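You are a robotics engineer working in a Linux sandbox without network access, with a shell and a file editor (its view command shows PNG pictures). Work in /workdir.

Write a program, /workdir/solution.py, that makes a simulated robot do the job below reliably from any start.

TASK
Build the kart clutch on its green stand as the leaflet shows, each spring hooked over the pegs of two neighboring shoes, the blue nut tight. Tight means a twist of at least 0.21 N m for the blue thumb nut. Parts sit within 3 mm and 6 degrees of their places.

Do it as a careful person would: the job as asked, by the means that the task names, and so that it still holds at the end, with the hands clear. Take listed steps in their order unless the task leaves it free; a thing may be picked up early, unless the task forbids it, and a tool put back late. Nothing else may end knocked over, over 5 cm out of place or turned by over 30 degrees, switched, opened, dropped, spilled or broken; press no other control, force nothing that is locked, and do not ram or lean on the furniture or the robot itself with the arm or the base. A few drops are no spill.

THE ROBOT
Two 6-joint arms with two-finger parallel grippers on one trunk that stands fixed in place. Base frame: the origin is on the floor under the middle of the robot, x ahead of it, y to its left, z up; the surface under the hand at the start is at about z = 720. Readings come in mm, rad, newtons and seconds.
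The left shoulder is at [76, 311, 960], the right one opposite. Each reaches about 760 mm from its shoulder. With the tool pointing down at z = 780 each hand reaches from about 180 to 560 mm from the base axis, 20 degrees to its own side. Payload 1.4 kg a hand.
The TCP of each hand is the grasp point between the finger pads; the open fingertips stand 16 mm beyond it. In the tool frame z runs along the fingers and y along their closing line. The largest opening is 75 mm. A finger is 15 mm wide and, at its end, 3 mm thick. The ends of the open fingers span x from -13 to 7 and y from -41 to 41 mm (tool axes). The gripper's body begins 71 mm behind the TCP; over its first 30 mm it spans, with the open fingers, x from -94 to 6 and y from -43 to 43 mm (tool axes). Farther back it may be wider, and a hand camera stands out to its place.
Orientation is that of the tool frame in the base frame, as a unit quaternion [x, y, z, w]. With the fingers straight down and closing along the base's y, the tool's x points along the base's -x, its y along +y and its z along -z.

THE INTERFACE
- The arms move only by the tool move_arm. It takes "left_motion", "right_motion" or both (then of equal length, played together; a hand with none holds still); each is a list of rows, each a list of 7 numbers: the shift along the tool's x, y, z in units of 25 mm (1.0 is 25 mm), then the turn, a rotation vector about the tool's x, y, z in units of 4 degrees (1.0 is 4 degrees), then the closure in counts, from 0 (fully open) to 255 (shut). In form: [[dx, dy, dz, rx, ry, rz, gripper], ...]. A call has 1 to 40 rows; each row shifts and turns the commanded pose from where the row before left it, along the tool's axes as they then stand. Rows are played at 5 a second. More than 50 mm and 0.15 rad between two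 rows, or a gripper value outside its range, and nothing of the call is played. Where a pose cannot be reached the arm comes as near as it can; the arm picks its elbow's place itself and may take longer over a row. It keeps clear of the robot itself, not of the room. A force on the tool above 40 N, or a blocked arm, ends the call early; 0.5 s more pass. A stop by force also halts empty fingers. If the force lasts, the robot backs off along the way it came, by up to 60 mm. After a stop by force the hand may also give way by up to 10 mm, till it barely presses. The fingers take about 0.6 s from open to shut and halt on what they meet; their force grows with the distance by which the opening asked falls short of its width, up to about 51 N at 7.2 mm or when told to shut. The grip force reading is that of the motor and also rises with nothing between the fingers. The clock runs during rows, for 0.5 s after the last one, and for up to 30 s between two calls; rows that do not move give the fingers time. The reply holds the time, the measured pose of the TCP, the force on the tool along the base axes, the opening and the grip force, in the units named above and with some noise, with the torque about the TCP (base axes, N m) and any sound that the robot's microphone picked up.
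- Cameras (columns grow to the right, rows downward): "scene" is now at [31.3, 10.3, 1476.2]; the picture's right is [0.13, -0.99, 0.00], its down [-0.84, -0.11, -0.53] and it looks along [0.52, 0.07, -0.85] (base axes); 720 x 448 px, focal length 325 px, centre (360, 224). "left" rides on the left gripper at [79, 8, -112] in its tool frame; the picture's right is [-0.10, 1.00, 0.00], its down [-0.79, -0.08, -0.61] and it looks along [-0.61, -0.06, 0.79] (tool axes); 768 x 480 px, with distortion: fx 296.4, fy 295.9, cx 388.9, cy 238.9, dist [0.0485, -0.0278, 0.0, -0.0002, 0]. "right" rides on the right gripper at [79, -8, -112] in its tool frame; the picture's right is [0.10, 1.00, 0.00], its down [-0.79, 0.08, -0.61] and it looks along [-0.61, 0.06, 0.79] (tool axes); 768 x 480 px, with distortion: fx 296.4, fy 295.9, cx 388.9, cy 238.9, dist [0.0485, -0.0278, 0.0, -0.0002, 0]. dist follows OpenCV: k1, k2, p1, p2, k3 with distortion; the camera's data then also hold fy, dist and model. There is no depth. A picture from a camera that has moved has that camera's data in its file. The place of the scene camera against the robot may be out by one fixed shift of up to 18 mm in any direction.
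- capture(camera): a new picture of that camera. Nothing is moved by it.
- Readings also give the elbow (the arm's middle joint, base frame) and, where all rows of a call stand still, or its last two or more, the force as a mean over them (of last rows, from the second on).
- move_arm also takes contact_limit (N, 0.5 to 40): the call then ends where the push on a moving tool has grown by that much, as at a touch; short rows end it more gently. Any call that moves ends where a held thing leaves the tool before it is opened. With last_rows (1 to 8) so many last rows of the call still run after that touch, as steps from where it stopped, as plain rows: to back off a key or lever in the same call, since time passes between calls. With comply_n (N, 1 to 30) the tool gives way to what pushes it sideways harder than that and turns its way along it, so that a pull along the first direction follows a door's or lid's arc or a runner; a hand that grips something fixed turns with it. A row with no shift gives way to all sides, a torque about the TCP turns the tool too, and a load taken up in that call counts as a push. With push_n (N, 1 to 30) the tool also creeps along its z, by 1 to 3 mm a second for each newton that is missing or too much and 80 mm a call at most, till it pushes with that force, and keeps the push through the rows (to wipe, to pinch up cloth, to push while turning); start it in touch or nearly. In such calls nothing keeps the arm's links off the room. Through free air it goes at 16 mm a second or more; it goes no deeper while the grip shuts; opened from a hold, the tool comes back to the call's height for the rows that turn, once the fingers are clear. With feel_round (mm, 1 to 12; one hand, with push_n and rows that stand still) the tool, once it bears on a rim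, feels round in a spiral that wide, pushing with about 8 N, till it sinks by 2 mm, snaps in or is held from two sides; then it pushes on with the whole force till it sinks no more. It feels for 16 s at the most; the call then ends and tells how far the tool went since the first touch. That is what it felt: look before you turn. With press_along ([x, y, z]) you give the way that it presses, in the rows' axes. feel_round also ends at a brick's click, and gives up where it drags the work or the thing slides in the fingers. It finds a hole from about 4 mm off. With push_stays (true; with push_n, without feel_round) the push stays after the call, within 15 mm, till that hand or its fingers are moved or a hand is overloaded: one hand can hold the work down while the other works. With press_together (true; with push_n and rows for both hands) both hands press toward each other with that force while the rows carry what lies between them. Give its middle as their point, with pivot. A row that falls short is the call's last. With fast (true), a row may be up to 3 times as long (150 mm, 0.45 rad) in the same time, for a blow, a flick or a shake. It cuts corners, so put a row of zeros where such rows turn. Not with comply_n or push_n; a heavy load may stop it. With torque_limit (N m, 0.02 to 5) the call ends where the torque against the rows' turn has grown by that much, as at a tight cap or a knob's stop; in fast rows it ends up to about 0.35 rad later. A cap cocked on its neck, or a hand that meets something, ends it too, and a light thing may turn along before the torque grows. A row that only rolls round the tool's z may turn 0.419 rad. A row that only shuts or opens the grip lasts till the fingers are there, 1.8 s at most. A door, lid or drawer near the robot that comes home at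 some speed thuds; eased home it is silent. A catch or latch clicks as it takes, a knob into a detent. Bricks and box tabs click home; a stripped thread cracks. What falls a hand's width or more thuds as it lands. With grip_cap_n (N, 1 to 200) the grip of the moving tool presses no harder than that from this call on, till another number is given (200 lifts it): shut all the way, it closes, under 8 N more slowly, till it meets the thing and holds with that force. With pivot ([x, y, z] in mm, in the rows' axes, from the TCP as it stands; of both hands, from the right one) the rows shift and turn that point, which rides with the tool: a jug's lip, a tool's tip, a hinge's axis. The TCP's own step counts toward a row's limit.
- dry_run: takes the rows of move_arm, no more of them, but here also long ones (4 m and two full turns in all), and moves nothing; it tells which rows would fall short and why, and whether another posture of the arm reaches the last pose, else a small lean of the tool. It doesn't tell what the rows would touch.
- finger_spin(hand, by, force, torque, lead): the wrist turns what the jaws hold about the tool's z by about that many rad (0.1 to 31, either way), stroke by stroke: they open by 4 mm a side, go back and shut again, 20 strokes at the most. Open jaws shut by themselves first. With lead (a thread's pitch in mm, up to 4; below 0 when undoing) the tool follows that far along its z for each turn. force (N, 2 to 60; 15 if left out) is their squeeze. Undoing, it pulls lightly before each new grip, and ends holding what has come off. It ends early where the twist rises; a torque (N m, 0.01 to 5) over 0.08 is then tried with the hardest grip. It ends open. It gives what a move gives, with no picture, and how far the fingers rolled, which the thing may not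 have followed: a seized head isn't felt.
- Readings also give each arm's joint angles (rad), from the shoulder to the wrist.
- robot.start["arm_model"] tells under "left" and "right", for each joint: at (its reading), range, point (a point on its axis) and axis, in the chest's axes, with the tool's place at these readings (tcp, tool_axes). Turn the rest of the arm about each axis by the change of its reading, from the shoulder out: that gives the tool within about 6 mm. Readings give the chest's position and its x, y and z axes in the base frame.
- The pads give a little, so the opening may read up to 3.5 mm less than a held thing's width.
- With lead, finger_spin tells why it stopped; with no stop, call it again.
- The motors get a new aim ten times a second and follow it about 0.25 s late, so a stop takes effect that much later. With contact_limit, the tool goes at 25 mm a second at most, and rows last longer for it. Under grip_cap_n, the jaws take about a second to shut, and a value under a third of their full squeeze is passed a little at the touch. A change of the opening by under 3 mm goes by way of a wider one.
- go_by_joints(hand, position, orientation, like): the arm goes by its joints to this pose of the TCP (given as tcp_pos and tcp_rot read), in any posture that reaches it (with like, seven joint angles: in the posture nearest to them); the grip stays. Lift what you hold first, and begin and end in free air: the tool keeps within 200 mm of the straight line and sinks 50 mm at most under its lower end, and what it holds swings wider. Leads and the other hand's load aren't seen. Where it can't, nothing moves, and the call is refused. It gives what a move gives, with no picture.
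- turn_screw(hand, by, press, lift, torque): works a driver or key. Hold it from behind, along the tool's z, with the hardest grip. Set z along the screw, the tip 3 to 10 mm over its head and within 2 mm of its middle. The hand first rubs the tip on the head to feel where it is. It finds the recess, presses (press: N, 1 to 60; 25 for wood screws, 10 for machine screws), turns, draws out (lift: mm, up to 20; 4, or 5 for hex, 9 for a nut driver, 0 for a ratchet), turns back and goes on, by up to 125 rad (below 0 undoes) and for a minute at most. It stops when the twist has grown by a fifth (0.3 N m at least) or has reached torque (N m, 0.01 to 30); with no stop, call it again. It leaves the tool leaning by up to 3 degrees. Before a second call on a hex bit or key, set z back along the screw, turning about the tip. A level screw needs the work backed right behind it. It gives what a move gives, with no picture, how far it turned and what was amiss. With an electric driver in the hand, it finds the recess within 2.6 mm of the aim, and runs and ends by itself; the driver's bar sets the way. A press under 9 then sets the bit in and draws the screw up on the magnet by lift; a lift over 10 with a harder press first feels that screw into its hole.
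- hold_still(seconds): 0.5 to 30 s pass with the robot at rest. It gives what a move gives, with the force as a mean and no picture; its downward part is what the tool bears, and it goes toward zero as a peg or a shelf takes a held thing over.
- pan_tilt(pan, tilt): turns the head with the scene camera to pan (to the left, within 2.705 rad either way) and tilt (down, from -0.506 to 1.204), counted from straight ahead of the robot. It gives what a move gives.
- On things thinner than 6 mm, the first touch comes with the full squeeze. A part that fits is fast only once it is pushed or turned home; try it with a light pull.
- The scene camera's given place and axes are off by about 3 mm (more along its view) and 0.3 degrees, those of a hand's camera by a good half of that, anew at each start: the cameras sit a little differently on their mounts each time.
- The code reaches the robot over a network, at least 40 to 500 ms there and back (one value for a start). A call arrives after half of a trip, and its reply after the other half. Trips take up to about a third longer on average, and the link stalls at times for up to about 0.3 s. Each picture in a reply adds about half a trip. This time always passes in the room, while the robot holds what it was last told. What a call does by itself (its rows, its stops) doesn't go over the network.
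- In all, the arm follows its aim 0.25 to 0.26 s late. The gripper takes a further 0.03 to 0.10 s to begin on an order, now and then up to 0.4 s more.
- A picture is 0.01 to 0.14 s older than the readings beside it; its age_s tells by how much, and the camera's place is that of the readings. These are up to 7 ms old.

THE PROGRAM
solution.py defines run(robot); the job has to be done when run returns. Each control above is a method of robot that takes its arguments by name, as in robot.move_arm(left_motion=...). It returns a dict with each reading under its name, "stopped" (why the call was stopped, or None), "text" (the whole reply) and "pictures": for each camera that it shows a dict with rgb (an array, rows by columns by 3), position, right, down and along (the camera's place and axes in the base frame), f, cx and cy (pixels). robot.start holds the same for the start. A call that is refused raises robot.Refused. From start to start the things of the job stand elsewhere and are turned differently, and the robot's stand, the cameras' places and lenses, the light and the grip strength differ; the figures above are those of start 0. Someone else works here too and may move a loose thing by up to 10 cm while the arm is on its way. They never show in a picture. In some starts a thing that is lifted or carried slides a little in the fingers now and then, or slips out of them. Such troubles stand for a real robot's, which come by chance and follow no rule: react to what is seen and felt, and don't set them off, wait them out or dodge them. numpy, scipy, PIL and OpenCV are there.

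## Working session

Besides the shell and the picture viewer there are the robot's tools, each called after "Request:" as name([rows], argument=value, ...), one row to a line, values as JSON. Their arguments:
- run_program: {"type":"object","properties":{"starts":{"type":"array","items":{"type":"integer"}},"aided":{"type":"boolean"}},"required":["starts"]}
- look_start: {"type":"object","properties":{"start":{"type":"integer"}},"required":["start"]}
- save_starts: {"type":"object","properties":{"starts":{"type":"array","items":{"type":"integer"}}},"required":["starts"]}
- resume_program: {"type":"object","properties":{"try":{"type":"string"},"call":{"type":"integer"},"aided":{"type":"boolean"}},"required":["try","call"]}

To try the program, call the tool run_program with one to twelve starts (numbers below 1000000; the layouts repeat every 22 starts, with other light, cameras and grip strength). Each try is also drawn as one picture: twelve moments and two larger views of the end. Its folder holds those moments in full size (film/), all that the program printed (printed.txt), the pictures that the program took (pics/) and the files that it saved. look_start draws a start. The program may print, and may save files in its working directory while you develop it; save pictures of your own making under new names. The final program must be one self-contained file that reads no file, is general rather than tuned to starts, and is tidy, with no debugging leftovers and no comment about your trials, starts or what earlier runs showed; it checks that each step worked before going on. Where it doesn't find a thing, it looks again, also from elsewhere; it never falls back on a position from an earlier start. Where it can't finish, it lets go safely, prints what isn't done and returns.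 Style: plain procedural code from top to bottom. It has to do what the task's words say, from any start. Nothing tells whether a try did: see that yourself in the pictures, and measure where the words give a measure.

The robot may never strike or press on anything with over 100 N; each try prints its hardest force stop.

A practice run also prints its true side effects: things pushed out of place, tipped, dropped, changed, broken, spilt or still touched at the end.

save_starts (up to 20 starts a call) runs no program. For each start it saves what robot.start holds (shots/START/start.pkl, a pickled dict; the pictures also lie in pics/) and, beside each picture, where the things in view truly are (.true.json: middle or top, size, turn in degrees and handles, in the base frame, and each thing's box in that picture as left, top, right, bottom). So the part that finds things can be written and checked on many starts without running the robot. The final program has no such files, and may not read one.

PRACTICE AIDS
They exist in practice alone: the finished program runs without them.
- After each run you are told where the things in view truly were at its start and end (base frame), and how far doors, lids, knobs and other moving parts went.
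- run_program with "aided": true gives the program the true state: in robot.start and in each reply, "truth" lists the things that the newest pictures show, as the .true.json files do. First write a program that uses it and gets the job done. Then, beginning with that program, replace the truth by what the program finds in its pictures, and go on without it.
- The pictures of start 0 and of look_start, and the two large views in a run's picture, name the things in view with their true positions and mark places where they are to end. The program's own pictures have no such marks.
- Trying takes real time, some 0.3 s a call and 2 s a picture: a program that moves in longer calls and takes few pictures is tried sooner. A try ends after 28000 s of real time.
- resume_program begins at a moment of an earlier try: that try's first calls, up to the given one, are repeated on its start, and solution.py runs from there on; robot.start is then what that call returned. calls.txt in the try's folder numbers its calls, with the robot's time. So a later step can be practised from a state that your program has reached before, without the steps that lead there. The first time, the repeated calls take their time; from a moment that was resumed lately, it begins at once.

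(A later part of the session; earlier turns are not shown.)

```bash
cd /workdir && cat src/find.py src/dbg.py src/e6.py
```

```text
def kind(count, colour, spot, period, mass):
    return SimpleNamespace(count=count, colour=colour, spot=spot, period=math.radians(period), mass=mass)


# spot: radius of the coloured patch, radius beyond which that colour ends, and the patch's height. period: the turn after which it looks alike.
KINDS = {
    "stand": kind(1, "green", (62, 95, 10), 360, 0),
    "board": kind(1, "brown", (60, 120, 10), 360, 0),
    "drum": kind(1, "dark", (50, 64, 25), 30, 0.6),
    "plate": kind(1, "grey", (45, 52, 5), 360, 0.3),
    "guard": kind(1, "brass", (43, 50, 2), 0, 0.08),
    "nut": kind(1, "blue", (14, 22, 14), 0, 0.03),
    "bush": kind(1, "bronze", (12, 30, 22), 0, 0.06),
    "spring": kind(4, "red", (6, 26, 15), 180, 0.005),
    "washer": kind(1, "steel", (14, 18, 14), 0, 0.015),
    "shoe": kind(4, "grey", (25, 38, 15), 360, 0.12),
    "spacer": kind(1, "dark", (15, 20, 6), 0, 0.02),
    "weight": kind(4, "brass", (6, 16, 12), 0, 0.014),
}


def ramp(x, zero, one):
    return np.clip((x - zero) / (one - zero), 0, 1)


def colour_maps(rgb, seen):
    """How much each pixel has of each colour, judged against the bench's wood."""
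    warm = seen & (rgb[..., 0] > 1.35 * rgb[..., 2])
    logs = np.log(rgb / np.median(rgb[warm], 0) + 0.1) - math.log(1.1)
    light, red, blue = logs[..., 1], logs[..., 0] - logs[..., 1], logs[..., 2] - logs[..., 1]
    maps = {
        "wood": ramp(abs(blue), 0.14, 0.1) * ramp(abs(red), 0.2, 0.15) * ramp(light, -0.95, -0.8),
        "green": ramp(red, -0.22, -0.34) * ramp(blue, 0.6, 0.4),
        "brown": ramp(red, 0.04, 0.08) * ramp(light, -0.2, -0.4) * ramp(blue, -0.2, -0.12),
        "dark": ramp(light, -0.55, -0.9) * ramp(abs(red), 0.18, 0.1) * ramp(blue, -0.35, -0.2),
        "grey": ramp(blue, 0.08, 0.17) * ramp(blue, 0.7, 0.5) * ramp(light, -1.3, -1.1) * ramp(red, -0.34, -0.22),
        "steel": ramp(blue, 0.08, 0.17) * ramp(light, -0.8, -0.5) * ramp(red, -0.34, -0.22),
        "brass": ramp(blue, -0.1, -0.25) * ramp(red, 0.34, 0.24),
        "blue": ramp(blue, 0.55, 0.9),
        "bronze": ramp(red, 0.22, 0.32) * ramp(blue, -0.15, -0.35),
        "red": ramp(red, 0.25, 0.5) * ramp(blue, -0.35, -0.15),
    }
    return {name: (m * seen).astype(np.float32) for name, m in maps.items()}


def disc(radius):
    n = math.ceil(radius)
    return (np.hypot(*np.mgrid[-n:n + 1, -n:n + 1]) <= radius).astype(np.uint8)


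def spot(shot, wanted, built):
    """Rough places of things by their colours, the large ones first. wanted: how many of each kind. built: things to leave out."""
    cell = 2.5
    grid = np.stack(np.meshgrid(np.arange(60, 960, cell), np.arange(-800, 860, cell), [TABLE + 10], indexing="ij"), -1)[:, :, 0]
    uv = project(shot, grid)
    maps = colour_maps(sample(shot.rgb.astype(np.float32), uv), sample(shot.free, uv) > 0)
    wood = cv2.morphologyEx((maps["wood"] > 0.5).astype(np.uint8), cv2.MORPH_OPEN, disc(4))
    labels = cv2.connectedComponents(wood)[1]
    wood = (labels == 1 + np.bincount(labels.ravel())[1:].argmax()).astype(np.uint8)
    bench = cv2.morphologyEx(wood, cv2.MORPH_CLOSE, disc(75 / cell), borderValue=0)
    inland = grid[::6, ::6][cv2.erode(bench, disc(65 / cell), borderValue=0)[::6, ::6] > 0]
    bench[np.hypot(grid[..., 0] - 60, abs(grid[..., 1]) - 300) > 790] = 0
    found = []
    for name, sort in KINDS.items():
        inner, outer, height = sort.spot
        for _ in range(wanted.get(name, 0)):
            for part in built + found:
                if part.kind != "board":
                    outline = part.shape.points[part.shape.points[:, 2] > 11 * (part.kind == "stand")]
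                    outline = on_plane(shot.C, apply(inv(shot.C) @ part.T, outline * ([1.2, 1.2, 1] if part.kind != "spring" else 0.5)), TABLE + 10)
                    cv2.fillConvexPoly(bench, cv2.convexHull(np.round((outline - grid[0, 0])[:, 1::-1] / cell).astype(np.int32)), 0)
            patch = maps[sort.colour] * bench
            within, beyond = disc(inner / cell), disc(outer / cell + 3) - np.pad(disc(outer / cell), 3)
            score = cv2.filter2D(patch, -1, within / within.sum()) - 0.6 * cv2.filter2D(maps[sort.colour], -1, beyond / beyond.sum())
            if name == "spacer":
                score = 1.5 * score - cv2.blur(patch, (3, 3))
            best = np.unravel_index(score.argmax(), score.shape)
            if score[best] < 0.2:
                break
            centre = grid[best]
            for _ in range(3):
                near = np.linalg.norm(grid - centre, axis=-1) < outer
                centre = np.average(grid[near], 0, patch[near] + 1e-6)
            for colour in (sort.colour,) if name in ("stand", "board", "weight") else ("grey", "steel", "dark", sort.colour):
                maps[colour][near] = 0
            found.append(thing(name, turn(0, on_plane(shot.C, apply(inv(shot.C), centre), TABLE + height) - height * UP)))
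            found[-1].score = score[best]  #D
    return found, inland
import pickle, os, time, glob, traceback
np.set_printoptions(precision=2, suppress=True, linewidth=190)
TILES = []
DEV = SimpleNamespace(calls=0, n=0, live=False, truth=None)
def say(*a): print('%4.0f' % (W.reply['t'] if hasattr(W, 'reply') else 0), *a, **({'file': DEV.log, 'flush': True} if DEV.live else {}))
def show(s, group, others=(), label='', size=320, around=None):
    P = visible_edges(s, group, others)[0]
    uv = project(s, P) if len(P) > 3 else project(s, np.array([middle(g) for g in group]))
    box = uv if around is None else project(s, apply(group[0].T, at_height(arc(14), around)))
    c = (box.min(0) + box.max(0)) / 2; h = max((box.max(0) - box.min(0)).max() / 2 + 10, 25); sc = size / 2 / h
    M = np.array([[sc, 0, size / 2 - sc * c[0]], [0, sc, size / 2 - sc * c[1]]])
    im = cv2.warpAffine(np.asarray(s.rgb, np.uint8), M, (size, size), flags=cv2.INTER_CUBIC); im = (255 * (im / 255.) ** .7).astype(np.uint8)
    for p in (uv @ M[:, :2].T + M[:, 2])[:len(P)]: cv2.circle(im, tuple(np.round(p * 16).astype(int)), 9, (0, 255, 255), -1, cv2.LINE_AA, 4)
    cv2.putText(im, '%d t%d %s' % (len(TILES), W.reply['t'] if hasattr(W, 'reply') else 0, label), (3, 14), 0, .5, (255, 0, 255), 1, cv2.LINE_AA)
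    TILES.append(cv2.imencode('.jpg', im[..., ::-1], [1, 85])[1]); LABELS.append((W.reply['t'] if hasattr(W, 'reply') else 0, label))
LABELS = []
def tiles(name, T=None, cols=6, size=320):
    t = [cv2.resize(cv2.imdecode(x, 1), (size, size), interpolation=cv2.INTER_AREA) for x in (TILES if T is None else T)]; t += [0 * t[0]] * (-len(t) % cols)
    cv2.imwrite(name, np.vstack([np.hstack(t[i:i + cols]) for i in range(0, len(t), cols)]))
class Proxy:
    def __init__(self, robot): self.r = robot; self.start = robot.start; self.Refused = robot.Refused
    def __getattr__(self, name):
        def call(**kw):
            out = getattr(self.r, name)(**kw); DEV.calls += 1; DEV.truth = out.get('truth', DEV.truth)
            CALLS.append((DEV.calls, name, kw, {k: v for k, v in out.items() if k not in ('pictures', 'truth')}, {h: ik(h, a.aim) for h, a in getattr(W, 'arm', {}).items()})); return out
        return call
def harness(robot):
    DEV.live = True; DEV.log = open('log.txt', 'w'); return Proxy(robot)
def flat_state():
    index = list(W.things) + [a.held for a in W.arm.values() if a.held]
    at = lambda p: next(i for i, o in enumerate(index) if o is p)
    s = {k: v for k, v in vars(W).items() if k not in ('robot', 'reply', 'things', 'built', 'arm')}
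    arms = {h: {**vars(a), 'held': at(a.held) if a.held else None} for h, a in W.arm.items()}
    return s, [{k: v for k, v in vars(p).items() if k != 'shape'} for p in index], len(W.things), [at(p) for p in W.built], arms
def unflatten(state):
    s, parts, n, built, arms = state
    vars(W).update(s); index = [thing(p['kind'], p['T']) for p in parts]
    for a, p in zip(index, parts): vars(a).update(p)
    W.things, W.built = index[:n], [index[i] for i in built]
    W.arm = {h: SimpleNamespace(**{**a, 'held': None if a['held'] is None else index[a['held']]}) for h, a in arms.items()}
SNAPS = []; JPG = {}
def snap(label, shot, *args):
    if not DEV.live: return
    if not hasattr(shot, 'key'): shot.key = len(JPG); JPG[shot.key] = cv2.imencode('.jpg', np.asarray(shot.rgb, np.uint8)[..., ::-1], [1, 96, cv2.IMWRITE_JPEG_SAMPLING_FACTOR, cv2.IMWRITE_JPEG_SAMPLING_FACTOR_444])[1]
    SNAPS.append((W.reply['t'], label, args, pickle.dumps(({k: v for k, v in vars(shot).items() if k not in ('rgb', 'soft', 'free')}, flat_state()))))
def unsnap(snaps, jpg, i):
    t, label, args, blob = snaps[i]; s, state = pickle.loads(blob); unflatten(state); W.reply = {'t': t}
    return prepare(SimpleNamespace(**s, rgb=cv2.imdecode(jpg[s['key']], 1)[..., ::-1]))
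CKS = []; CALLS = []; DRIVES = []
def checkpoint(this):
    CKS.append(pickle.dumps((DEV.calls, {k: v for k, v in W.reply.items() if k not in ('pictures', 'text', 'truth')}, flat_state()))); say('#', DEV.calls, this.kind)
    if this.kind == globals().get('STOP_AT'): raise SystemExit
def restore(robot):
    if 'RESUME' not in globals(): return False
    DEV.calls, reply, state = pickle.loads(RESUME[0]); unflatten(state); W.robot, W.reply = robot, reply
    say('resumed', DEV.calls); return True
if 'run' in globals():
    real_run = globals().get('experiment', run)
    def run(robot):
        try: real_run(robot)
        except SystemExit: pass
        except Exception: print(traceback.format_exc()[-700:]); say(traceback.format_exc())
        finally:
            say('end, cpu %.0f' % time.process_time()); pickle.dump((CKS, TILES, LABELS), open('dev.pkl', 'wb')); pickle.dump((CALLS, DRIVES), open('calls.pkl', 'wb')); pickle.dump((SNAPS, JPG), open('snaps.pkl', 'wb'))
def stroke_range(hand, G, centre):
    """The turn at which a stroke about an upright axis best begins, and how long it can be."""
    costs = np.array([strain(hand, turn(-a, centre) @ G) for a in AROUND])
    options = [(np.roll(costs, -k)[:n + 1].max() - 0.4 * n, -AROUND[k], AROUND[n]) for k in range(len(AROUND)) for n in range(2, 9)]
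    return min(options)


def report(hand, plan, label):
    shot = shoot(hand); snap("nut", shot, hand)
    r = W.reply
    t = [x for x in (DEV.truth or []) if "nut" in x["name"]]
    say("  NUT", label, offset(plan) if W.arm[hand].held else "", "tq", r[hand + "_wrist_torque"], "open", r[hand + "_opening"], [(x["centre"], x["yaw"], x["tilt"]) for x in t], [l for l in r["text"].split("\n") if not l.startswith(("left_", "right_", "chest", "head", "t:"))])
    show(shot, W.built[:1], (), "nut " + label, 320, 100)


def start_nut(plan):
    hand = plan.hand; arm = W.arm[hand]; nut = arm.held
    seat = seat_pose(plan.step, 0)
    cost, a, length = stroke_range(hand, arm.grasp, seat[:3, 3] + 8 * UP)
    plan.turn = a - heading(seat[:, 0]); say("strokes", cost, math.degrees(a), math.degrees(length))
    approach(plan); report(hand, plan, "hover")
    for k in range(3):
        move(hand, goal(plan, 11 - 8), 3, free=False); report(hand, plan, "down")
        if k < 2: move(hand, goal(plan, 23), 8, free=False); move(hand, goal(plan, 15), 3)
    for k in range(44):
        z = offset(plan)[2]
        if k >= 4: set_grip(hand, 0, grip_cap_n=15)
        q0 = arm.q
        drive(hand, [angles(hand, goal(plan, z - 4, spin=-length * s)) for s in eased(0, length, 1)], free=False)
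        lagged = rotvec(goal(plan, z, spin=-length)[:3, :3].T @ tool(hand)[:3, :3])[2]
        say("  turned lag %.3f" % lagged, offset(plan), W.reply[hand + "_wrist_torque"], W.reply[hand + "_grasp_force"])
        if k < 6 or k % 4 == 0 or abs(lagged) > 0.015: report(hand, plan, "turned %d" % k)
        if abs(lagged) > 0.015 and k > 4: DEV.n += 1
        if DEV.n > 2: break
        z = offset(plan)[2]
        if k < 3:
            move(hand, goal(plan, z + 7, spin=-length), 3, free=False); say("  pulled", offset(plan))
            move(hand, goal(plan, z - 4, spin=-length), 3, free=False); say("  back", offset(plan))
        arm.held = None; arm.load = 0
        set_grip(hand, 46, grip_cap_n=200)
        drive(hand, [angles(hand, goal(plan, z, spin=-length * (1 - s))) for s in eased(0, length, 1)])
        shot = shoot(hand) if k < 6 or k % 2 else None
        if shot:
            p = thing("nut", shifted(seat_pose(plan.step, 0), z * UP)); m, agree = fit(shot, [p], pose(None, middle(p)), [.7, .7, 3, .02, .02, 1e-3], W.built)
            say("  seen %.2f" % agree, (m @ p.T)[:3, 3] - seat_pose(plan.step, 0)[:3, 3], np.degrees(rotvec(m[:3, :3])), [(x["centre"], x["yaw"], x["tilt"]) for x in (DEV.truth or []) if "nut" in x["name"]]); show(shot, [thing("nut", m @ p.T)], (), "nut seen")
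            if agree > .4: z = (m @ p.T)[2, 3] - seat_pose(plan.step, 0)[2, 3]; move(hand, goal(plan, z), 3)
        set_grip(hand, 0, grip_cap_n=15 if k >= 3 else 200); arm.held = nut
    raise SystemExit


def experiment(robot):
    robot = harness(robot)
    begin(robot)
    build(STEPS[-2:] if NUT_ONLY(robot) else STEPS)


def NUT_ONLY(robot):
    return any(abs(robot.start["left_tcp_pos"][0] - x) + abs(robot.start["left_tcp_pos"][1] - y) < 1.0 for x, y in MARKED)
MARKED=[[289.0, 166.8], [270.1, 49.9]]
```

```bash
cd /workdir && ls && ls runs | tail -30 && cat sub.py dev.py lg.py tl.py t51.py t57.py t58.py t59.py | head -230
```

```text
__pycache__
ba0.py
ba1.py
ba2.py
ba3.py
ba4.py
crop.py
dev.py
dims.py
dims2.py
g
kin0.py
lg.py
meas.py
mk.sh
pics
plot.py
runs
shots
solution.py
src
src_016
start0
sub.py
t1.py
t10.py
t11.py
t12.py
t13.py
t14.py
t15.py
t16.py
t17.py
t18.py
t19.py
t2.py
t20.py
t21.py
t22.py
t3.py
t30.py
t31.py
t32.py
t33.py
t34.py
t35.py
t36.py
t37.py
t38.py
t39.py
t4.py
t40.py
t41.py
t42.py
t43.py
t44.py
t45.py
t46.py
t47.py
t48.py
t49.py
t5.py
t50.py
t51.py
t52.py
t53.py
t54.py
t55.py
t56.py
t57.py
t58.py
t59.py
t6.py
t7.py
t8.py
t9.py
tl.py
v
006_start14
006_start17
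006_start2
006_start5
007_start2
008_start2
008_start5
009_start2
009_start5
010_start2
011_start11
011_start2
011_start5
012_start2
013_start2
014_start1
014_start11
014_start14
014_start2
015_start1
015_start11
015_start2
016_start1
016_start11
016_start14
016_start17
016_start2
016_start3
016_start4
016_start5
def sub(f,*pairs):
    s=open(f'/workdir/src/{f}.py').read()
    for a,b in pairs:
        assert s.count(a)==1,(f,a,s.count(a)); s=s.replace(a,b)
    open(f'/workdir/src/{f}.py','w').write(s)
import pickle,glob,time,sys
def load(*names):
    g=sys._getframe(1).f_globals
    for n in names: exec(compile(open(f'/workdir/src/{n}.py').read(),f'src/{n}.py','exec'),g)
    g['np'].set_printoptions(precision=2,suppress=True,linewidth=190); g.setdefault("say",print)
# lg.py run [t0 t1]: one line per pick / mount
import sys,re
for run in sys.argv[1].split(','):
    print('==',run);cur='';n=0
    t0,t1=map(float,sys.argv[2:4]) if len(sys.argv)>2 else (0,1e9)
    def nums(s): return [float(x) for x in re.findall(r'-?\d+\.\d*(?:e-?\d+)?|-?\d+',s)]
    def v(x): return '('+','.join('%.1f'%a for a in x)+')'
    for l in open(f'runs/{run}/log.txt'):
        w=l.split()
        if len(w)<2 or not w[0].isdigit() or not t0<=int(w[0])<=t1: continue
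        k=w[1];x=nums(l)[1:]
        if k=='pick':
            print(cur);m=re.search(r'(left|right) w (\S+) tilt (\S+)',l);cur='%s %s %s%s t%s'%(w[0],w[2],m[1][0],m[2],m[3]);n=0
        elif k=='grip': cur+=' g'+v(x[3:6])
        elif k=='held' and ' h' not in cur: cur+=' h%.2f'%x[0]+v(x[1:4])
        elif k=='held' and (max(map(abs,x[1:4]))>1.5 or x[0]<.35): cur+=' H%.2f'%x[0]+v(x[1:4])
        elif k=='mount' and len(w)>4 and w[4]=='cost': cur+=' M%s'%w[3];n=0
        elif k=='peck': n+=1;last=x[5:8]
        elif k=='slid': cur+=' p%d z%.1f'%(n,x[2]) if n else ' z%.1f'%x[2];n=0
        elif k=='seated': cur+=' S%.2f'%x[0]+v(x[1:4])
        elif k in('relay','wiggled'): cur+=' '+k
        elif k in('SETBACK','STOP','seek','strokes','tight'): cur+=(' p%d'%n if n else '')+'\n     '+l.strip()[:150];n=0
    print(cur)
# tl.py run t0 t1 [filter] [cols] [size] : sheet of overlay tiles
import sys,pickle,cv2,numpy as np,re,glob
out=[];a=sys.argv;size=int(a[6]) if len(a)>6 else 320;cols=int(a[5]) if len(a)>5 else 5
for f in sorted(sum([glob.glob(f'runs/{r}/dev.pkl') for r in a[1].split(',')],[])):
    _,T,L=pickle.load(open(f,'rb'))
    out+=[cv2.resize(cv2.imdecode(x,1),(size,size),interpolation=cv2.INTER_AREA) for x,(t,l) in zip(T,L) if float(a[2])<=t<=float(a[3]) and re.search(a[4] if len(a)>4 else '',l)]
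print(len(out));out=out[:cols*(1800//size)];out+=[0*out[0]]*(-len(out)%cols)
cv2.imwrite('v/a.png',np.vstack([np.hstack(out[i:i+cols]) for i in range(0,len(out),cols)]))
import sys,re,glob,numpy as np,collections
np.set_printoptions(precision=1,suppress=True,linewidth=200)
nums=lambda s:[float(x) for x in re.findall(r'-?\d+\.\d*(?:e-?\d+)?|-?\d+',s)]
R=collections.defaultdict(list)
for f in sorted(sum([glob.glob(f'runs/{p}/log.txt') for p in sys.argv[1].split(',')],[])):
    kind=None
    for l in open(f):
        w=l.split()
        if len(w)<2: continue
        x=nums(l)[1:]
        if w[1]=='mount' and 'cost' in l: cur=dict(run=f[5:-8],t=w[0],p=[],slid=None,z=None); R[w[2]].append(cur)
        elif w[1]=='stand' and R and not cur['p']: cur['z']=x[3]
        elif w[1]=='peck': cur['p'].append(x[2:8])
        elif w[1]=='slid': cur['slid']=np.array(x[:3])
for k,v in R.items():
    print(k)
    for c in v:
        p=np.array(c['p'])
        if not len(p): continue
        fail=p[:-1] if c['slid'] is not None else p
        if len(sys.argv)>2 and not re.search(sys.argv[2],k): continue
        print('  ',c['run'],c['t'],'n',len(p),'standz',c['z'],'contact z',np.percentile(fail[:,5],[10,50,90]) if len(fail) else '', 'mean',fail[:,3:5].mean(0) if len(fail) else '','sd',fail[:,3:5].std(0) if len(fail)>3 else '','last',p[-1,3:],'slid',c['slid'])
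import sys,pickle,glob
from dev import *
load('kin','cal','shape','hand','see','find','mot','know','plan','act','dbg')
say=show=snap=lambda *a,**k:None
for f in sorted(sum([glob.glob(f'runs/{p}/snaps.pkl') for p in sys.argv[1].split(',')],[])):
    S,J=pickle.load(open(f,'rb'));print(f)
    for i,(t,label,args,blob) in enumerate(S):
        if label!='seated': continue
        shot=unsnap(S,J,i)
        P=mounted('plate')
        if not P or mounted('guard'): continue
        st=W.built[0]
        for _ in range(3):
            adjust(shot,mounted("plate"),[.1,.1,.1,1e-3,1e-3,.05],W.built)
            for shoe in mounted('shoe'): adjust(shot,[shoe]+[p for p in mounted('weight') if p.place==shoe.place],[.8,.8,.1,1e-3,1e-3,.04],W.built)
        ys={p.place:math.degrees(heading((inv(st.T@STEPS[2].places[p.place])@p.T)[:,0])) for p in mounted('shoe')}
        print('  %4d %-7s%d plate %5.1f'%(t,W.built[-1].kind,W.built[-1].place,math.degrees(heading((inv(st.T)@P[0].T)[:,0]))),' '.join('%5.1f'%ys[k] if k in ys else '     ' for k in range(4)))
import sys,pickle,glob
from dev import *
load('kin','cal','shape','hand','see','find','mot','know','plan','act','job','dbg')
for run,t0,k in (('016_start5',474,2),('016_start2',1285,4)):
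    CK=pickle.load(open(f'runs/{run}/dev.pkl','rb'))[0]
    for c in CK:
        n,r,state=pickle.loads(c)
        if abs(r['t']-t0)<1.2: break
    unflatten(state);W.reply=r
    hand=[h for h,a in W.arm.items() if a.held][0];arm=W.arm[hand]
    seats=open_seats(STEPS[k]);print(run,r['t'],hand,arm.mountable,math.degrees(arm.tilt))
    for way in arm.hold.ways:
        G=grip_pose(arm.hold,way,arm.tilt)
        if abs(rotvec((inv(G)@arm.grasp)[:3,:3])).max()<.3: break
    D=inv(G)@arm.grasp;print(D[:3,3],np.degrees(rotvec(D[:3,:3])))
    for g in (G,arm.grasp):
        for seat in seats:
            for a in seat.step.turns:
                T=seat.T@turn(a)@g;print('  ',seat.place,strain(hand,T),clearance(shifted(T,2.5*UP),arm.hold.width+4,seat.cloud))
import sys,pickle,glob,re
from dev import *
load('kin','cal','shape','hand','see','find','mot','know','plan','act','dbg')
say=snap=lambda *a,**k:None
nums=lambda s:[float(x) for x in re.findall(r'-?\d+\.\d*(?:e-?\d+)?|-?\d+',s)]
import collections
def firsts(pat='016*'):
    R=collections.defaultdict(list)
    for f in sorted(glob.glob(f'runs/{pat}/snaps.pkl')):
        S,J=pickle.load(open(f,'rb'))
        grips=[(int(l.split()[0]),nums(l)[-3:]) for l in open(f.replace('snaps.pkl','log.txt')) if l.split()[1:2]==['grip']]
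        for t,g in grips:
            i=[i for i,s in enumerate(S) if s[1]=='held' and t<s[0]<t+5]
            if not i: continue
            shot=unsnap(S,J,i[0]);hand=shot.hand;arm=W.arm[hand]
            if not arm.standing: continue
            part=carried(hand);g=np.array(g)
            T=tool(hand);frame=turn(heading(T[:,1])-math.pi/2,apply(T,TIP))
            d=-(g@frame[:3,0])*frame[:3,0]-UP*(g[2] if not arm.hold.touch else 0)
            R[part.kind].append(dict(shot=shot,T=shifted(part.T,d),frame=frame,tilt=math.degrees(arm.tilt),name=f[9:-10]+' %d'%t,g=g))
    return R
if __name__=='__main__':
    R=firsts();pickle.dump(dict(R),open('g/firsts.pkl','wb'))
    for kind,v in R.items():
        O=[]
        for c in v:
            if kind=='weight' and c['tilt']<0: continue
            spin=.03 if KINDS[kind].period else 1e-3
            m,a=fit(c['shot'],[thing(kind,c['T'])],c['frame'],[3,1,.05,.002,.002,spin],spread=3)
            m2,a2=fit(c['shot'],[thing(kind,c['T'])],c['frame'],[3,1,5,.002,.002,spin],spread=1.5,start=m)
            D,D2=[inv(c['frame'])@x@c['frame'] for x in (m,m2)]
            O.append([a,D[0,3],D[1,3],a2,D2[0,3],D2[2,3]])
        print(kind,len(O),'tight: agree x y | free: agree x z',np.mean(O,0),np.std(O,0))
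```

View /workdir/start0/pics/000_scene.png

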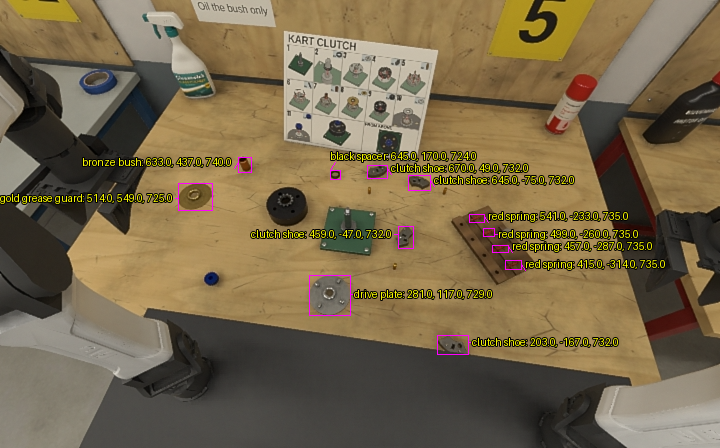

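```bash
cd /workdir; python3 lg.py 016_start1,016_start14,016_start17 | cut -c1-220
```

```text
== 016_start1

136 spacer l29.6 t24 g(2.5,-0.9,0.0) h0.70(0.3,-0.1,-0.8) M0 H0.48(-1.6,-1.1,-0.1) H0.55(1.9,1.1,-0.2) p4 z1.4 S0.69(0.0,0.3,-0.2)
215 plate l27.2 t12 g(-0.1,-0.3,-0.3) h0.63(0.5,-0.1,-0.0) M0 p1 z-0.3 S0.72(0.0,0.0,0.1)
252 shoe l30.4 t0 g(-0.2,2.2,-2.2) h0.80(0.7,0.1,1.6) M0 p1 z0.8 S0.72(0.0,0.1,0.3)
292 shoe l30.4 t0 g(0.6,-0.5,-0.4) h0.82(0.7,0.0,0.6) M3 p5 z1.5 S0.77(-0.2,0.0,0.3)
367 shoe r30.4 t0 g(-0.3,-1.1,0.9) h0.77(1.0,0.2,-0.9) relay
407 shoe l30.4 t0 g(0.9,-0.8,-1.1) h0.81(-0.8,0.1,1.3) M2 p3 z0.9 S0.81(0.1,0.2,0.4)
471 shoe r30.4 t24 g(-0.7,1.8,-1.3) h0.87(-1.0,0.1,0.0) relay
511 shoe l30.4 t12 g(0.6,-0.5,-0.4) h0.76(-0.5,0.1,0.3) M1 p1 z0.5 S0.78(-0.5,0.1,1.0)
561 weight l8.8 t12 g(-0.2,-0.7,0.4) h0.86(0.8,-0.2,0.1) M1 H0.63(-2.7,1.8,0.2) p2 z4.5 H0.56(-7.6,-1.9,0.1) S0.82(-0.0,0.0,-0.5)
611 weight r8.8 t36 g(3.3,0.4,3.1) h0.84(-6.2,-0.1,-0.1) M0 p3 z5.5 H0.57(7.2,0.3,-0.3) S0.81(-0.1,-0.2,-0.8)
678 weight r8.8 t36 g(3.2,1.4,4.1) h0.79(-5.7,-0.1,-0.7) M3 p1 z2.7 H0.39(7.9,3.9,-0.1) S0.87(0.1,-0.4,-0.9)
721 weight r8.8 t51 g(-0.8,-0.6,-0.5)
     741 STOP right stopped in row 8 (right hand): the held thing left the tool; the commanded pose is now the measured one ["right joints allow a turn abo
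     741 SETBACK the weight slipped out of the fingers
     759 seek weight [ 379.58 -195.23  724.37] True
759 weight l8.8 t51 g(6.9,2.0,-0.6) h0.00(-1.4,0.1,0.0) relay
802 weight l8.8 t0 g(1.9,0.7,1.2) h0.78(-1.0,-0.1,0.1) M2 H0.60(-8.3,1.4,0.1) H0.84(8.2,-1.3,0.1) p2 z3.5 H0.00(5.5,-0.2,0.0) S0.78(-0.3,-0.2,-0.3)
854 spring r7.1 t0 g(0.7,-1.4,-0.6) h0.75(1.6,0.4,0.3) relay
893 spring l7.1 t0 g(0.5,-1.4,-0.9) h0.83(-1.1,-0.1,0.6) M3 p1 z-0.8 S0.77(0.1,-0.1,0.1)
944 spring r7.1 t0 g(1.5,0.5,0.2) h0.71(-1.2,0.1,0.3) relay
984 spring l7.1 t0 g(0.3,0.8,-0.7) h0.86(0.6,-0.1,0.8) M0 p1 z-0.5 S0.75(0.8,-0.7,-0.1)
1038 spring r7.1 t0 g(-1.9,-2.8,-0.9) h0.76(3.7,0.1,0.3) relay
1081 spring l7.1 t0 g(0.5,-1.2,-0.7) h0.84(-1.1,-0.1,0.6) M2 p1 z-0.6 S0.77(0.1,0.5,0.3)
1133 spring r7.1 t24 g(0.8,-0.8,-0.6) h0.82(1.6,0.2,0.1) relay
1178 spring l7.1 t12 g(1.3,-0.1,-0.5) h0.84(0.8,-0.2,0.2) M1 p2 z-1.0 S0.69(0.4,0.7,0.1)
1238 bush l24.7 t12 g(2.2,-0.6,2.0) h0.67(-1.9,0.1,0.0) M0 H0.49(1.9,-0.1,-0.4) p3 z-2.8 H0.80(-1.8,0.3,1.4) S0.75(-0.2,0.4,-0.9)
1297 guard l32.6 t12 g(-1.9,-0.4,-0.3) h0.70(2.3,-0.0,-0.0) M0 p1 z0.0 S0.73(0.5,-0.4,0.0)
1337 drum l41 t36 g(1.0,-0.9,-0.9) h0.59(-1.6,-0.1,0.4) M0 H0.41(-2.6,-0.6,-0.2) p15 z-1.5 S0.62(0.0,0.0,-0.0)
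1494 washer r29.4 t36 g(-1.3,-1.1,0.2) h0.83(4.3,0.5,-0.3) M0 p2 z3.5 S0.81(1.4,1.1,-1.1)
1548 nut l31.8 t12 g(-5.0,1.0,-1.0) h0.83(5.4,-0.2,0.9) M0
     1574 strokes -2.6772506265396094 -315.0 119.99999999999999
== 016_start14

154 spacer l29.6 t12 g(-2.4,0.3,0.7) h0.67(1.9,-0.0,0.0) M0 p5 z1.8 S0.65(0.1,-0.3,-0.8)
240 plate l27.2 t12 g(0.1,0.3,-0.1) h0.58(0.1,0.1,-0.5) M0 p1 z-0.8 S0.64(-0.0,0.0,0.1)
280 shoe r30.4 t12 g(0.7,0.3,-1.0) h0.80(-0.0,0.1,0.2) M3 p1 z1.4 S0.77(-0.6,-0.1,1.0)
329 shoe r30.4 t24 g(0.5,1.4,-1.2) h0.77(-0.5,0.3,0.6) M1 p1 z-0.1 S0.79(-0.7,-0.0,0.9)
373 shoe l2.7 t24 g(-2.4,2.1,-1.0) h0.78(3.2,0.2,0.1) relay
419 shoe l30.4 t0 g(-1.5,-0.3,-1.5) h0.78(0.9,0.1,0.7) M2 p8 z1.2 S0.77(0.1,0.3,0.7)
522 shoe r2.7 t57 g(1.7,-2.2,1.8) h0.57(-5.8,-0.6,-0.9) relay
568 shoe r30.4 t12 g(2.0,1.7,0.9) h0.89(-1.1,0.2,-1.2) M0 p1 z1.0 S0.86(-0.0,-0.8,1.1)
613 weight r8.8 t-12 g(0.3,0.6,1.0) h0.00(-1.3,0.0,0.0) M0 H0.00(-1.2,0.3,0.0) H0.00(-2.0,-0.2,0.0) p2 z5.4 H0.00(2.0,0.2,0.0) S0.70(-0.3,0.2,-0.2)
671 weight r8.8 t12 g(1.4,1.7,1.8) h0.91(-0.5,0.4,-0.0) M2 p8 z4.9 H0.71(7.5,0.4,-0.1) S0.85(0.2,-0.2,-0.4)
779 weight r8.8 t12 g(-1.6,-1.2,-0.3) h0.83(3.6,0.5,0.1) M3 H0.66(-6.7,0.3,-0.2) H0.62(-3.9,0.7,0.3) H0.54(-2.0,-0.3,0.0) H0.59(1.0,-1.6,0.1) H0.51(-4.0,1.1,0.1) H0.44(-4.6,0.5,0.2) H0.50(1.8,-2.3,0.1) H0.54(-4.9,-0.6,0.
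     1026 SETBACK the weight does not go on relay
1042 weight l8.8 t12
     1061 SETBACK the weight is not where it was
     1082 seek weight [295.75 -12.89 719.85] True
1082 weight l8.8 t12 g(1.3,-0.8,0.1) h0.80(1.3,0.1,0.1) M1 H0.66(-3.4,1.0,0.0) H0.73(3.5,-1.0,-0.0) p1 z4.3 S0.85(-0.0,0.1,-0.3)
1126 weight r8.8 t36 g(2.1,-0.1,4.3) h0.79(-5.3,0.5,-0.3) M3 H0.80(-1.7,-0.1,0.9) p2 z6.7 wiggled z5.3 H0.41(-1.3,-5.6,0.1) S0.56(0.9,0.3,0.9)
1199 spring r7.1 t0 g(1.8,-2.7,-1.3) h0.75(-2.5,0.4,0.7) M3 p1 z-1.5 S0.63(-0.2,-0.2,0.8)
1250 spring r7.1 t12 g(0.9,-0.7,-0.2) h0.81(-0.3,0.5,-0.1) M0 p1 z-0.4 S0.75(-0.1,0.6,-0.3)
1302 spring r7.1 t0 g(0.5,-0.1,-1.7) h0.73(0.7,0.2,0.6) relay
1344 spring l7.1 t0 g(1.8,-1.1,-0.3) h0.76(-0.7,0.0,-0.2) M2 p1 z-1.6 S0.69(0.5,-1.0,0.2)
1400 spring r7.1 t0 g(0.6,-0.2,-1.1) h0.76(0.7,0.4,0.5) relay
1449 spring l7.1 t24 g(1.8,-0.3,-0.3) h0.80(0.3,0.1,-0.1) M1 p1 z-1.4 S0.61(0.6,0.4,0.6)
1506 bush l24.7 t12 g(0.1,0.5,0.1) h0.73(1.6,-0.1,-1.0) M0 p6 z-1.7 H0.66(-2.0,0.2,1.2) S0.68(-0.3,0.1,-1.2)
1594 guard l32.6 t12 g(1.1,-0.3,-0.1) h0.68(-0.6,0.1,-0.5) M0 p1 z-0.3 S0.74(0.2,-0.5,-0.2)
1639 drum l41 t12 g(2.0,-0.2,3.1) h0.66(-1.9,0.1,-2.9) M0 p2 z-0.4 S0.59(0.1,-0.0,-0.1)
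1692 washer r29.4 t24 g(2.4,-1.7,0.4) h0.62(-1.6,-0.1,0.2) M0 H0.79(1.8,-0.4,-0.7) p1 z3.8 H0.73(-2.1,0.1,0.4) S0.80(-2.1,-1.2,1.7)
1742 nut l31.8 t12 g(-0.6,3.1,0.5) h0.79(-0.7,-0.1,0.2) M0
     1770 strokes -1.9266284113736645 -0.0 105.00000000000001
== 016_start17

141 spacer l29.6 t24 g(-0.7,0.5,0.6) h0.60(1.5,-0.1,-0.7) M0 H0.53(-2.1,0.0,0.1) p1 z-0.6 H0.36(-2.0,3.3,-0.0)
     186 STOP left stopped in row 5 (left hand): the held thing left the tool; the commanded pose is now the measured one ["left joints allow a turn about  S0.75(0.8,-1.1,-1.4)
186 plate r27.2 t51 g(12.9,3.4,11.4)
     214 SETBACK the plate is not where it was
     250 seek plate [673.63   3.34 720.09] True
250 plate l27.2 t51 g(2.6,-1.2,1.2) h0.50(-3.8,0.3,-0.7) relay
294 plate l27.2 t24 g(1.1,-0.1,-0.1) h0.56(-1.0,0.1,-0.3) M0 H0.59(-0.1,-0.0,-2.3) p24
     523 SETBACK the plate does not go on relay
572 plate r27.2 t-12 g(0.8,-0.6,-0.6) h0.74(1.2,0.2,0.0) M0 H0.69(0.1,-0.0,-3.5) p1 z-0.5 S0.74(-0.0,-0.0,0.3)
616 shoe r30.4 t12 g(0.8,-0.6,-1.3) h0.83(-0.5,0.1,0.6) M3 p13 z-0.1 S0.74(-0.5,-0.0,0.7)
753 shoe r30.4 t24 g(1.1,0.5,-0.7) h0.78(-0.9,0.1,0.4) M1 p2 z-0.8 S0.76(-0.6,0.0,0.7)
801 shoe r30.4 t0 g(0.5,-0.4,-1.9) h0.78(-0.5,0.1,1.2) relay
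832 shoe r30.4 t12 g(1.1,-0.2,-0.9) h0.81(-0.7,0.1,0.2) M0 p1 z1.0 S0.83(0.0,-0.5,0.7)
869 shoe r30.4 t57 g(2.0,1.3,3.6)
     889 SETBACK the shoe is not where it was
     905 seek shoe [ 684.05 -217.32  720.31] True
905 shoe r2.7 t36 g(-1.6,-0.0,-0.8) h0.76(2.3,0.2,0.2) relay
936 shoe l30.4 t-12 g(1.0,-0.6,0.4) h0.72(-0.1,0.0,-0.1) M2 p4 z-0.6 S0.74(0.0,0.1,-0.3)
1021 weight r8.8 t-12 g(2.3,-1.2,1.4) h0.00(-1.9,-0.6,0.0) M0 H0.00(-1.9,-0.2,-0.0) H0.00(-2.3,0.7,0.0) p1 z2.9 H0.00(6.4,0.6,0.0) S0.72(0.3,0.4,0.0)
1072 weight r8.8 t24 g(1.4,1.5,-0.0) h0.86(1.8,0.5,-0.1) M3 p1 z4.9 H0.31(5.8,5.7,0.0) S0.90(-0.2,-0.1,-0.6)
1115 weight r8.8 t-24 g(0.4,-1.2,0.1) h0.00(-0.9,-0.0,-0.0) M2 H0.00(-1.4,-0.1,0.0) H0.00(-1.4,-0.1,-0.0) H0.00(-1.4,-0.1,0.0) p4 z5.7 H0.00(-1.4,-0.1,-0.0) S0.84(0.5,0.8,-0.1)
1184 weight r8.8 t51
     1198 SETBACK the weight is not where it was
     1221 seek weight [ 470.02 -294.39  720.  ] False
     1245 seek weight [ 500.13 -277.98  724.36] True
1245 weight r8.8 t51
     1255 SETBACK the weight is not where it was
     1276 seek weight [ 500.55 -277.87  724.4 ] True
1276 weight r8.8 t51
     1286 SETBACK the weight is not where it was
     1309 seek weight [ 468.29 -311.3   724.42] True
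     1309 SETBACK the weight is not where it was
     1328 seek weight [ 468.31 -311.05  724.38] True
     1328 SETBACK the weight is not where it was
     1346 seek weight [ 499.95 -277.99  724.27] True
1346 weight r8.8 t0 g(0.4,-0.8,0.3) h0.00(0.5,0.7,0.0) relay
1384 weight r8.8 t51 g(0.6,-0.1,0.2)
     1398 SETBACK out of reach relay
1411 weight r8.8 t51
     1415 SETBACK the weight is not where it was
```

```bash
cd /workdir && grep -E "NUT|turned|pulled|back|seen|strokes" runs/016_start3/log.txt | cut -c1-200 | head -90
```

```text
 259 strokes -1.878531766828753 -29.999999999999996 119.99999999999999
 269   NUT hover [ 0.61  2.15 15.69] tq [0.06, 0.01, 0.08] open 30.6 [([459.0, 51.0, 844.0], -88.0, 1)] ["left joints allow a turn about the tool's z of: [3.142, -1.047]"]
 273   NUT down [-0.24  2.53  7.56] tq [-0.1, 0.09, -0.07] open 30.6 [([458.0, 52.0, 836.0], -88.0, 1)] ["left joints allow a turn about the tool's z of: [3.142, -0.873]"]
 281   NUT down [1.19 0.88 6.34] tq [0.14, 0.27, 0.02] open 31.0 [([460.0, 50.0, 835.0], -88.0, 0)] ["left joints allow a turn about the tool's z of: [3.142, -0.873]"]
 290   NUT down [-1.41  2.12  7.77] tq [-0.06, 0.07, 0.09] open 31.0 [([457.0, 51.0, 836.0], -89.0, 0)] ["left joints allow a turn about the tool's z of: [3.142, -0.873]"]
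 296   turned lag -0.005 [-0.55 -1.29  6.  ] [-0.04, -0.22, 0.11] 55.3
 296   NUT turned 0 [-0.55 -1.29  6.  ] tq [-0.04, -0.22, 0.11] open 31.0 [([460.0, 50.0, 834.0], 151.0, 0)] ["left joints allow a turn about the tool's z of: [0.873, -3.142]"]
 299   pulled [-0.63 -1.09  6.39]
 302   back [-0.17 -0.76  5.49]
 309   seen 0.82 [1.29 0.72 6.  ] [-0.53  0.67 -0.  ] [([460.0, 50.0, 834.0], 151.0, 0)]
 319   turned lag -0.009 [-0.82  1.67  4.5 ] [0.05, -0.03, 0.15] 55.1
 319   NUT turned 1 [-0.82  1.67  4.5 ] tq [0.05, -0.03, 0.15] open 30.8 [([460.0, 50.0, 834.0], 31.0, 0)] ["left joints allow a turn about the tool's z of: [0.873, -3.142]"]
 322   pulled [-0.21  1.64  5.78]
 324   back [-0.61  1.68  5.05]
 331   seen 0.80 [0.74 0.85 4.84] [-0.46  1.1  -0.  ] [([460.0, 50.0, 834.0], 31.0, 0)]
 341   turned lag -0.010 [-0.71  1.07  3.33] [0.0, -0.01, 0.11] 55.3
 341   NUT turned 2 [-0.71  1.07  3.33] tq [0.0, -0.01, 0.11] open 30.7 [([460.0, 50.0, 833.0], -88.0, 0)] ["left joints allow a turn about the tool's z of: [0.873, -3.142]"]
 344   pulled [-0.15  1.23  4.57]
 346   back [-0.6   1.25  3.92]
 354   seen 0.81 [1.07 0.88 4.23] [-0.35  0.94  0.  ] [([460.0, 50.0, 833.0], -89.0, 0)]
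 364   turned lag -0.013 [-0.75  0.97  1.67] [0.08, 0.16, 0.14] 54.7
 364   NUT turned 3 [-0.75  0.97  1.67] tq [0.08, 0.16, 0.14] open 30.7 [([460.0, 50.0, 833.0], 152.0, 0)] ["left joints allow a turn about the tool's z of: [0.873, -3.142]"]
 372   seen 0.79 [1.02 0.53 4.8 ] [-0.64  0.51 -0.  ] [([460.0, 50.0, 833.0], 152.0, 0)]
 383   turned lag -0.007 [-0.54  0.5  -0.17] [0.0, 0.02, 0.12] 14.2
 383   NUT turned 4 [-0.54  0.5  -0.17] tq [0.0, 0.02, 0.12] open 31.4 [([460.0, 50.0, 832.0], 33.0, 0)] ["left joints allow a turn about the tool's z of: [0.873, -3.142]"]
 391   seen 0.38 [ 0.27  0.66 -3.5 ] [ 0.34  1.79 -0.  ] [([460.0, 50.0, 832.0], 33.0, 0)]
 401   turned lag -0.010 [-0.82  0.83 -1.74] [-0.05, -0.05, 0.09] 13.8
 401   NUT turned 5 [-0.82  0.83 -1.74] tq [-0.05, -0.05, 0.09] open 31.0 [([460.0, 50.0, 832.0], -84.0, 0)] ["left joints allow a turn about the tool's z of: [0.873, -3.142]"]
 408   seen 0.40 [ 0.53  0.82 -4.06] [0.36 2.48 0.  ] [([460.0, 50.0, 832.0], -84.0, 0)]
 418   turned lag -0.007 [-0.63  0.76 -4.4 ] [0.0, -0.06, 0.13] 13.6
 435   turned lag -0.005 [-0.71 -0.61 -8.55] [-0.02, -0.03, 0.11] 12.2
 442   seen 0.45 [ 1.33  0.53 -6.13] [ 1.23 -3.1  -0.  ] [([460.0, 50.0, 831.0], 45.0, 0)]
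 453   turned lag -0.008 [-0.55 -0.25 -8.49] [-0.04, -0.17, 0.1] 15.2
 453   NUT turned 8 [-0.55 -0.25 -8.49] tq [-0.04, -0.17, 0.1] open 30.3 [([460.0, 50.0, 830.0], -74.0, 0)] ["left joints allow a turn about the tool's z of: [0.873, -3.142]"]
 470   turned lag -0.016 [ -0.72   0.2  -11.05] [-0.01, -0.06, 0.14] 14.6
 470   NUT turned 9 [ -0.72   0.2  -11.05] tq [-0.01, -0.06, 0.14] open 30.7 [([460.0, 50.0, 830.0], 166.0, 0)] ["left joints allow a turn about the tool's z of: [0.873, -3.142]"]
 478   seen 0.33 [ -0.09   0.42 -13.71] [ 2.62 -0.56 -0.  ] [([460.0, 50.0, 830.0], 166.0, 0)]
 488   turned lag -0.011 [ -0.79   1.16 -14.13] [0.01, 0.0, 0.1] 14.3
 504   turned lag -0.011 [ -0.76   1.85 -17.77] [-0.01, 0.01, 0.12] 13.3
 511   seen 0.33 [  0.41   1.47 -19.5 ] [ 1.26  1.08 -0.  ] [([460.0, 50.0, 829.0], -73.0, 0)]
 521   turned lag -0.007 [ -0.79   0.15 -20.26] [0.02, 0.05, 0.12] 14.9
 521   NUT turned 12 [ -0.79   0.15 -20.26] tq [0.02, 0.05, 0.12] open 29.8 [([460.0, 50.0, 828.0], 167.0, 0)] ["left joints allow a turn about the tool's z of: [0.873, -3.142]"]
 537   turned lag -0.012 [ -0.5    0.81 -23.92] [0.0, -0.05, 0.13] 10.1
 545   seen 0.15 [ -0.34   0.92 -24.05] [0.11 0.07 0.  ] [([460.0, 50.0, 828.0], 47.0, 0)]
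 554   turned lag -0.009 [ -0.58   0.45 -27.47] [0.02, -0.03, 0.13] 10.5
 571   turned lag -0.010 [ -0.75   1.87 -31.77] [0.03, -0.01, 0.12] 14.3
 578   seen 0.13 [ -0.62   0.92 -30.85] [-0.4 -0.3 -0. ] [([460.0, 50.0, 827.0], 168.0, 0)]
 588   turned lag -0.010 [ -0.6    1.31 -35.84] [-0.03, 0.0, 0.1] 12.6
 588   NUT turned 16 [ -0.6    1.31 -35.84] tq [-0.03, 0.0, 0.1] open 28.6 [([460.0, 50.0, 826.0], 48.0, 0)] ["left joints allow a turn about the tool's z of: [0.873, -3.142]"]
 605   turned lag -0.006 [ -0.34   0.49 -40.12] [0.0, -0.07, 0.11] 12.1
 612   seen 0.09 [  0.1    0.06 -41.01] [-0.22  0.11  0.  ] [([460.0, 50.0, 826.0], -72.0, 0)]
 622   turned lag -0.010 [ -0.77   0.67 -45.26] [0.02, 0.01, 0.12] 13.4
1293 Traceback (most recent call last):
    build(STEPS[-2:] if NUT_ONLY(robot) else STEPS)
    raise Setback("the %s cannot be found" % name)
<run_path>.Setback: the nut cannot be found
```

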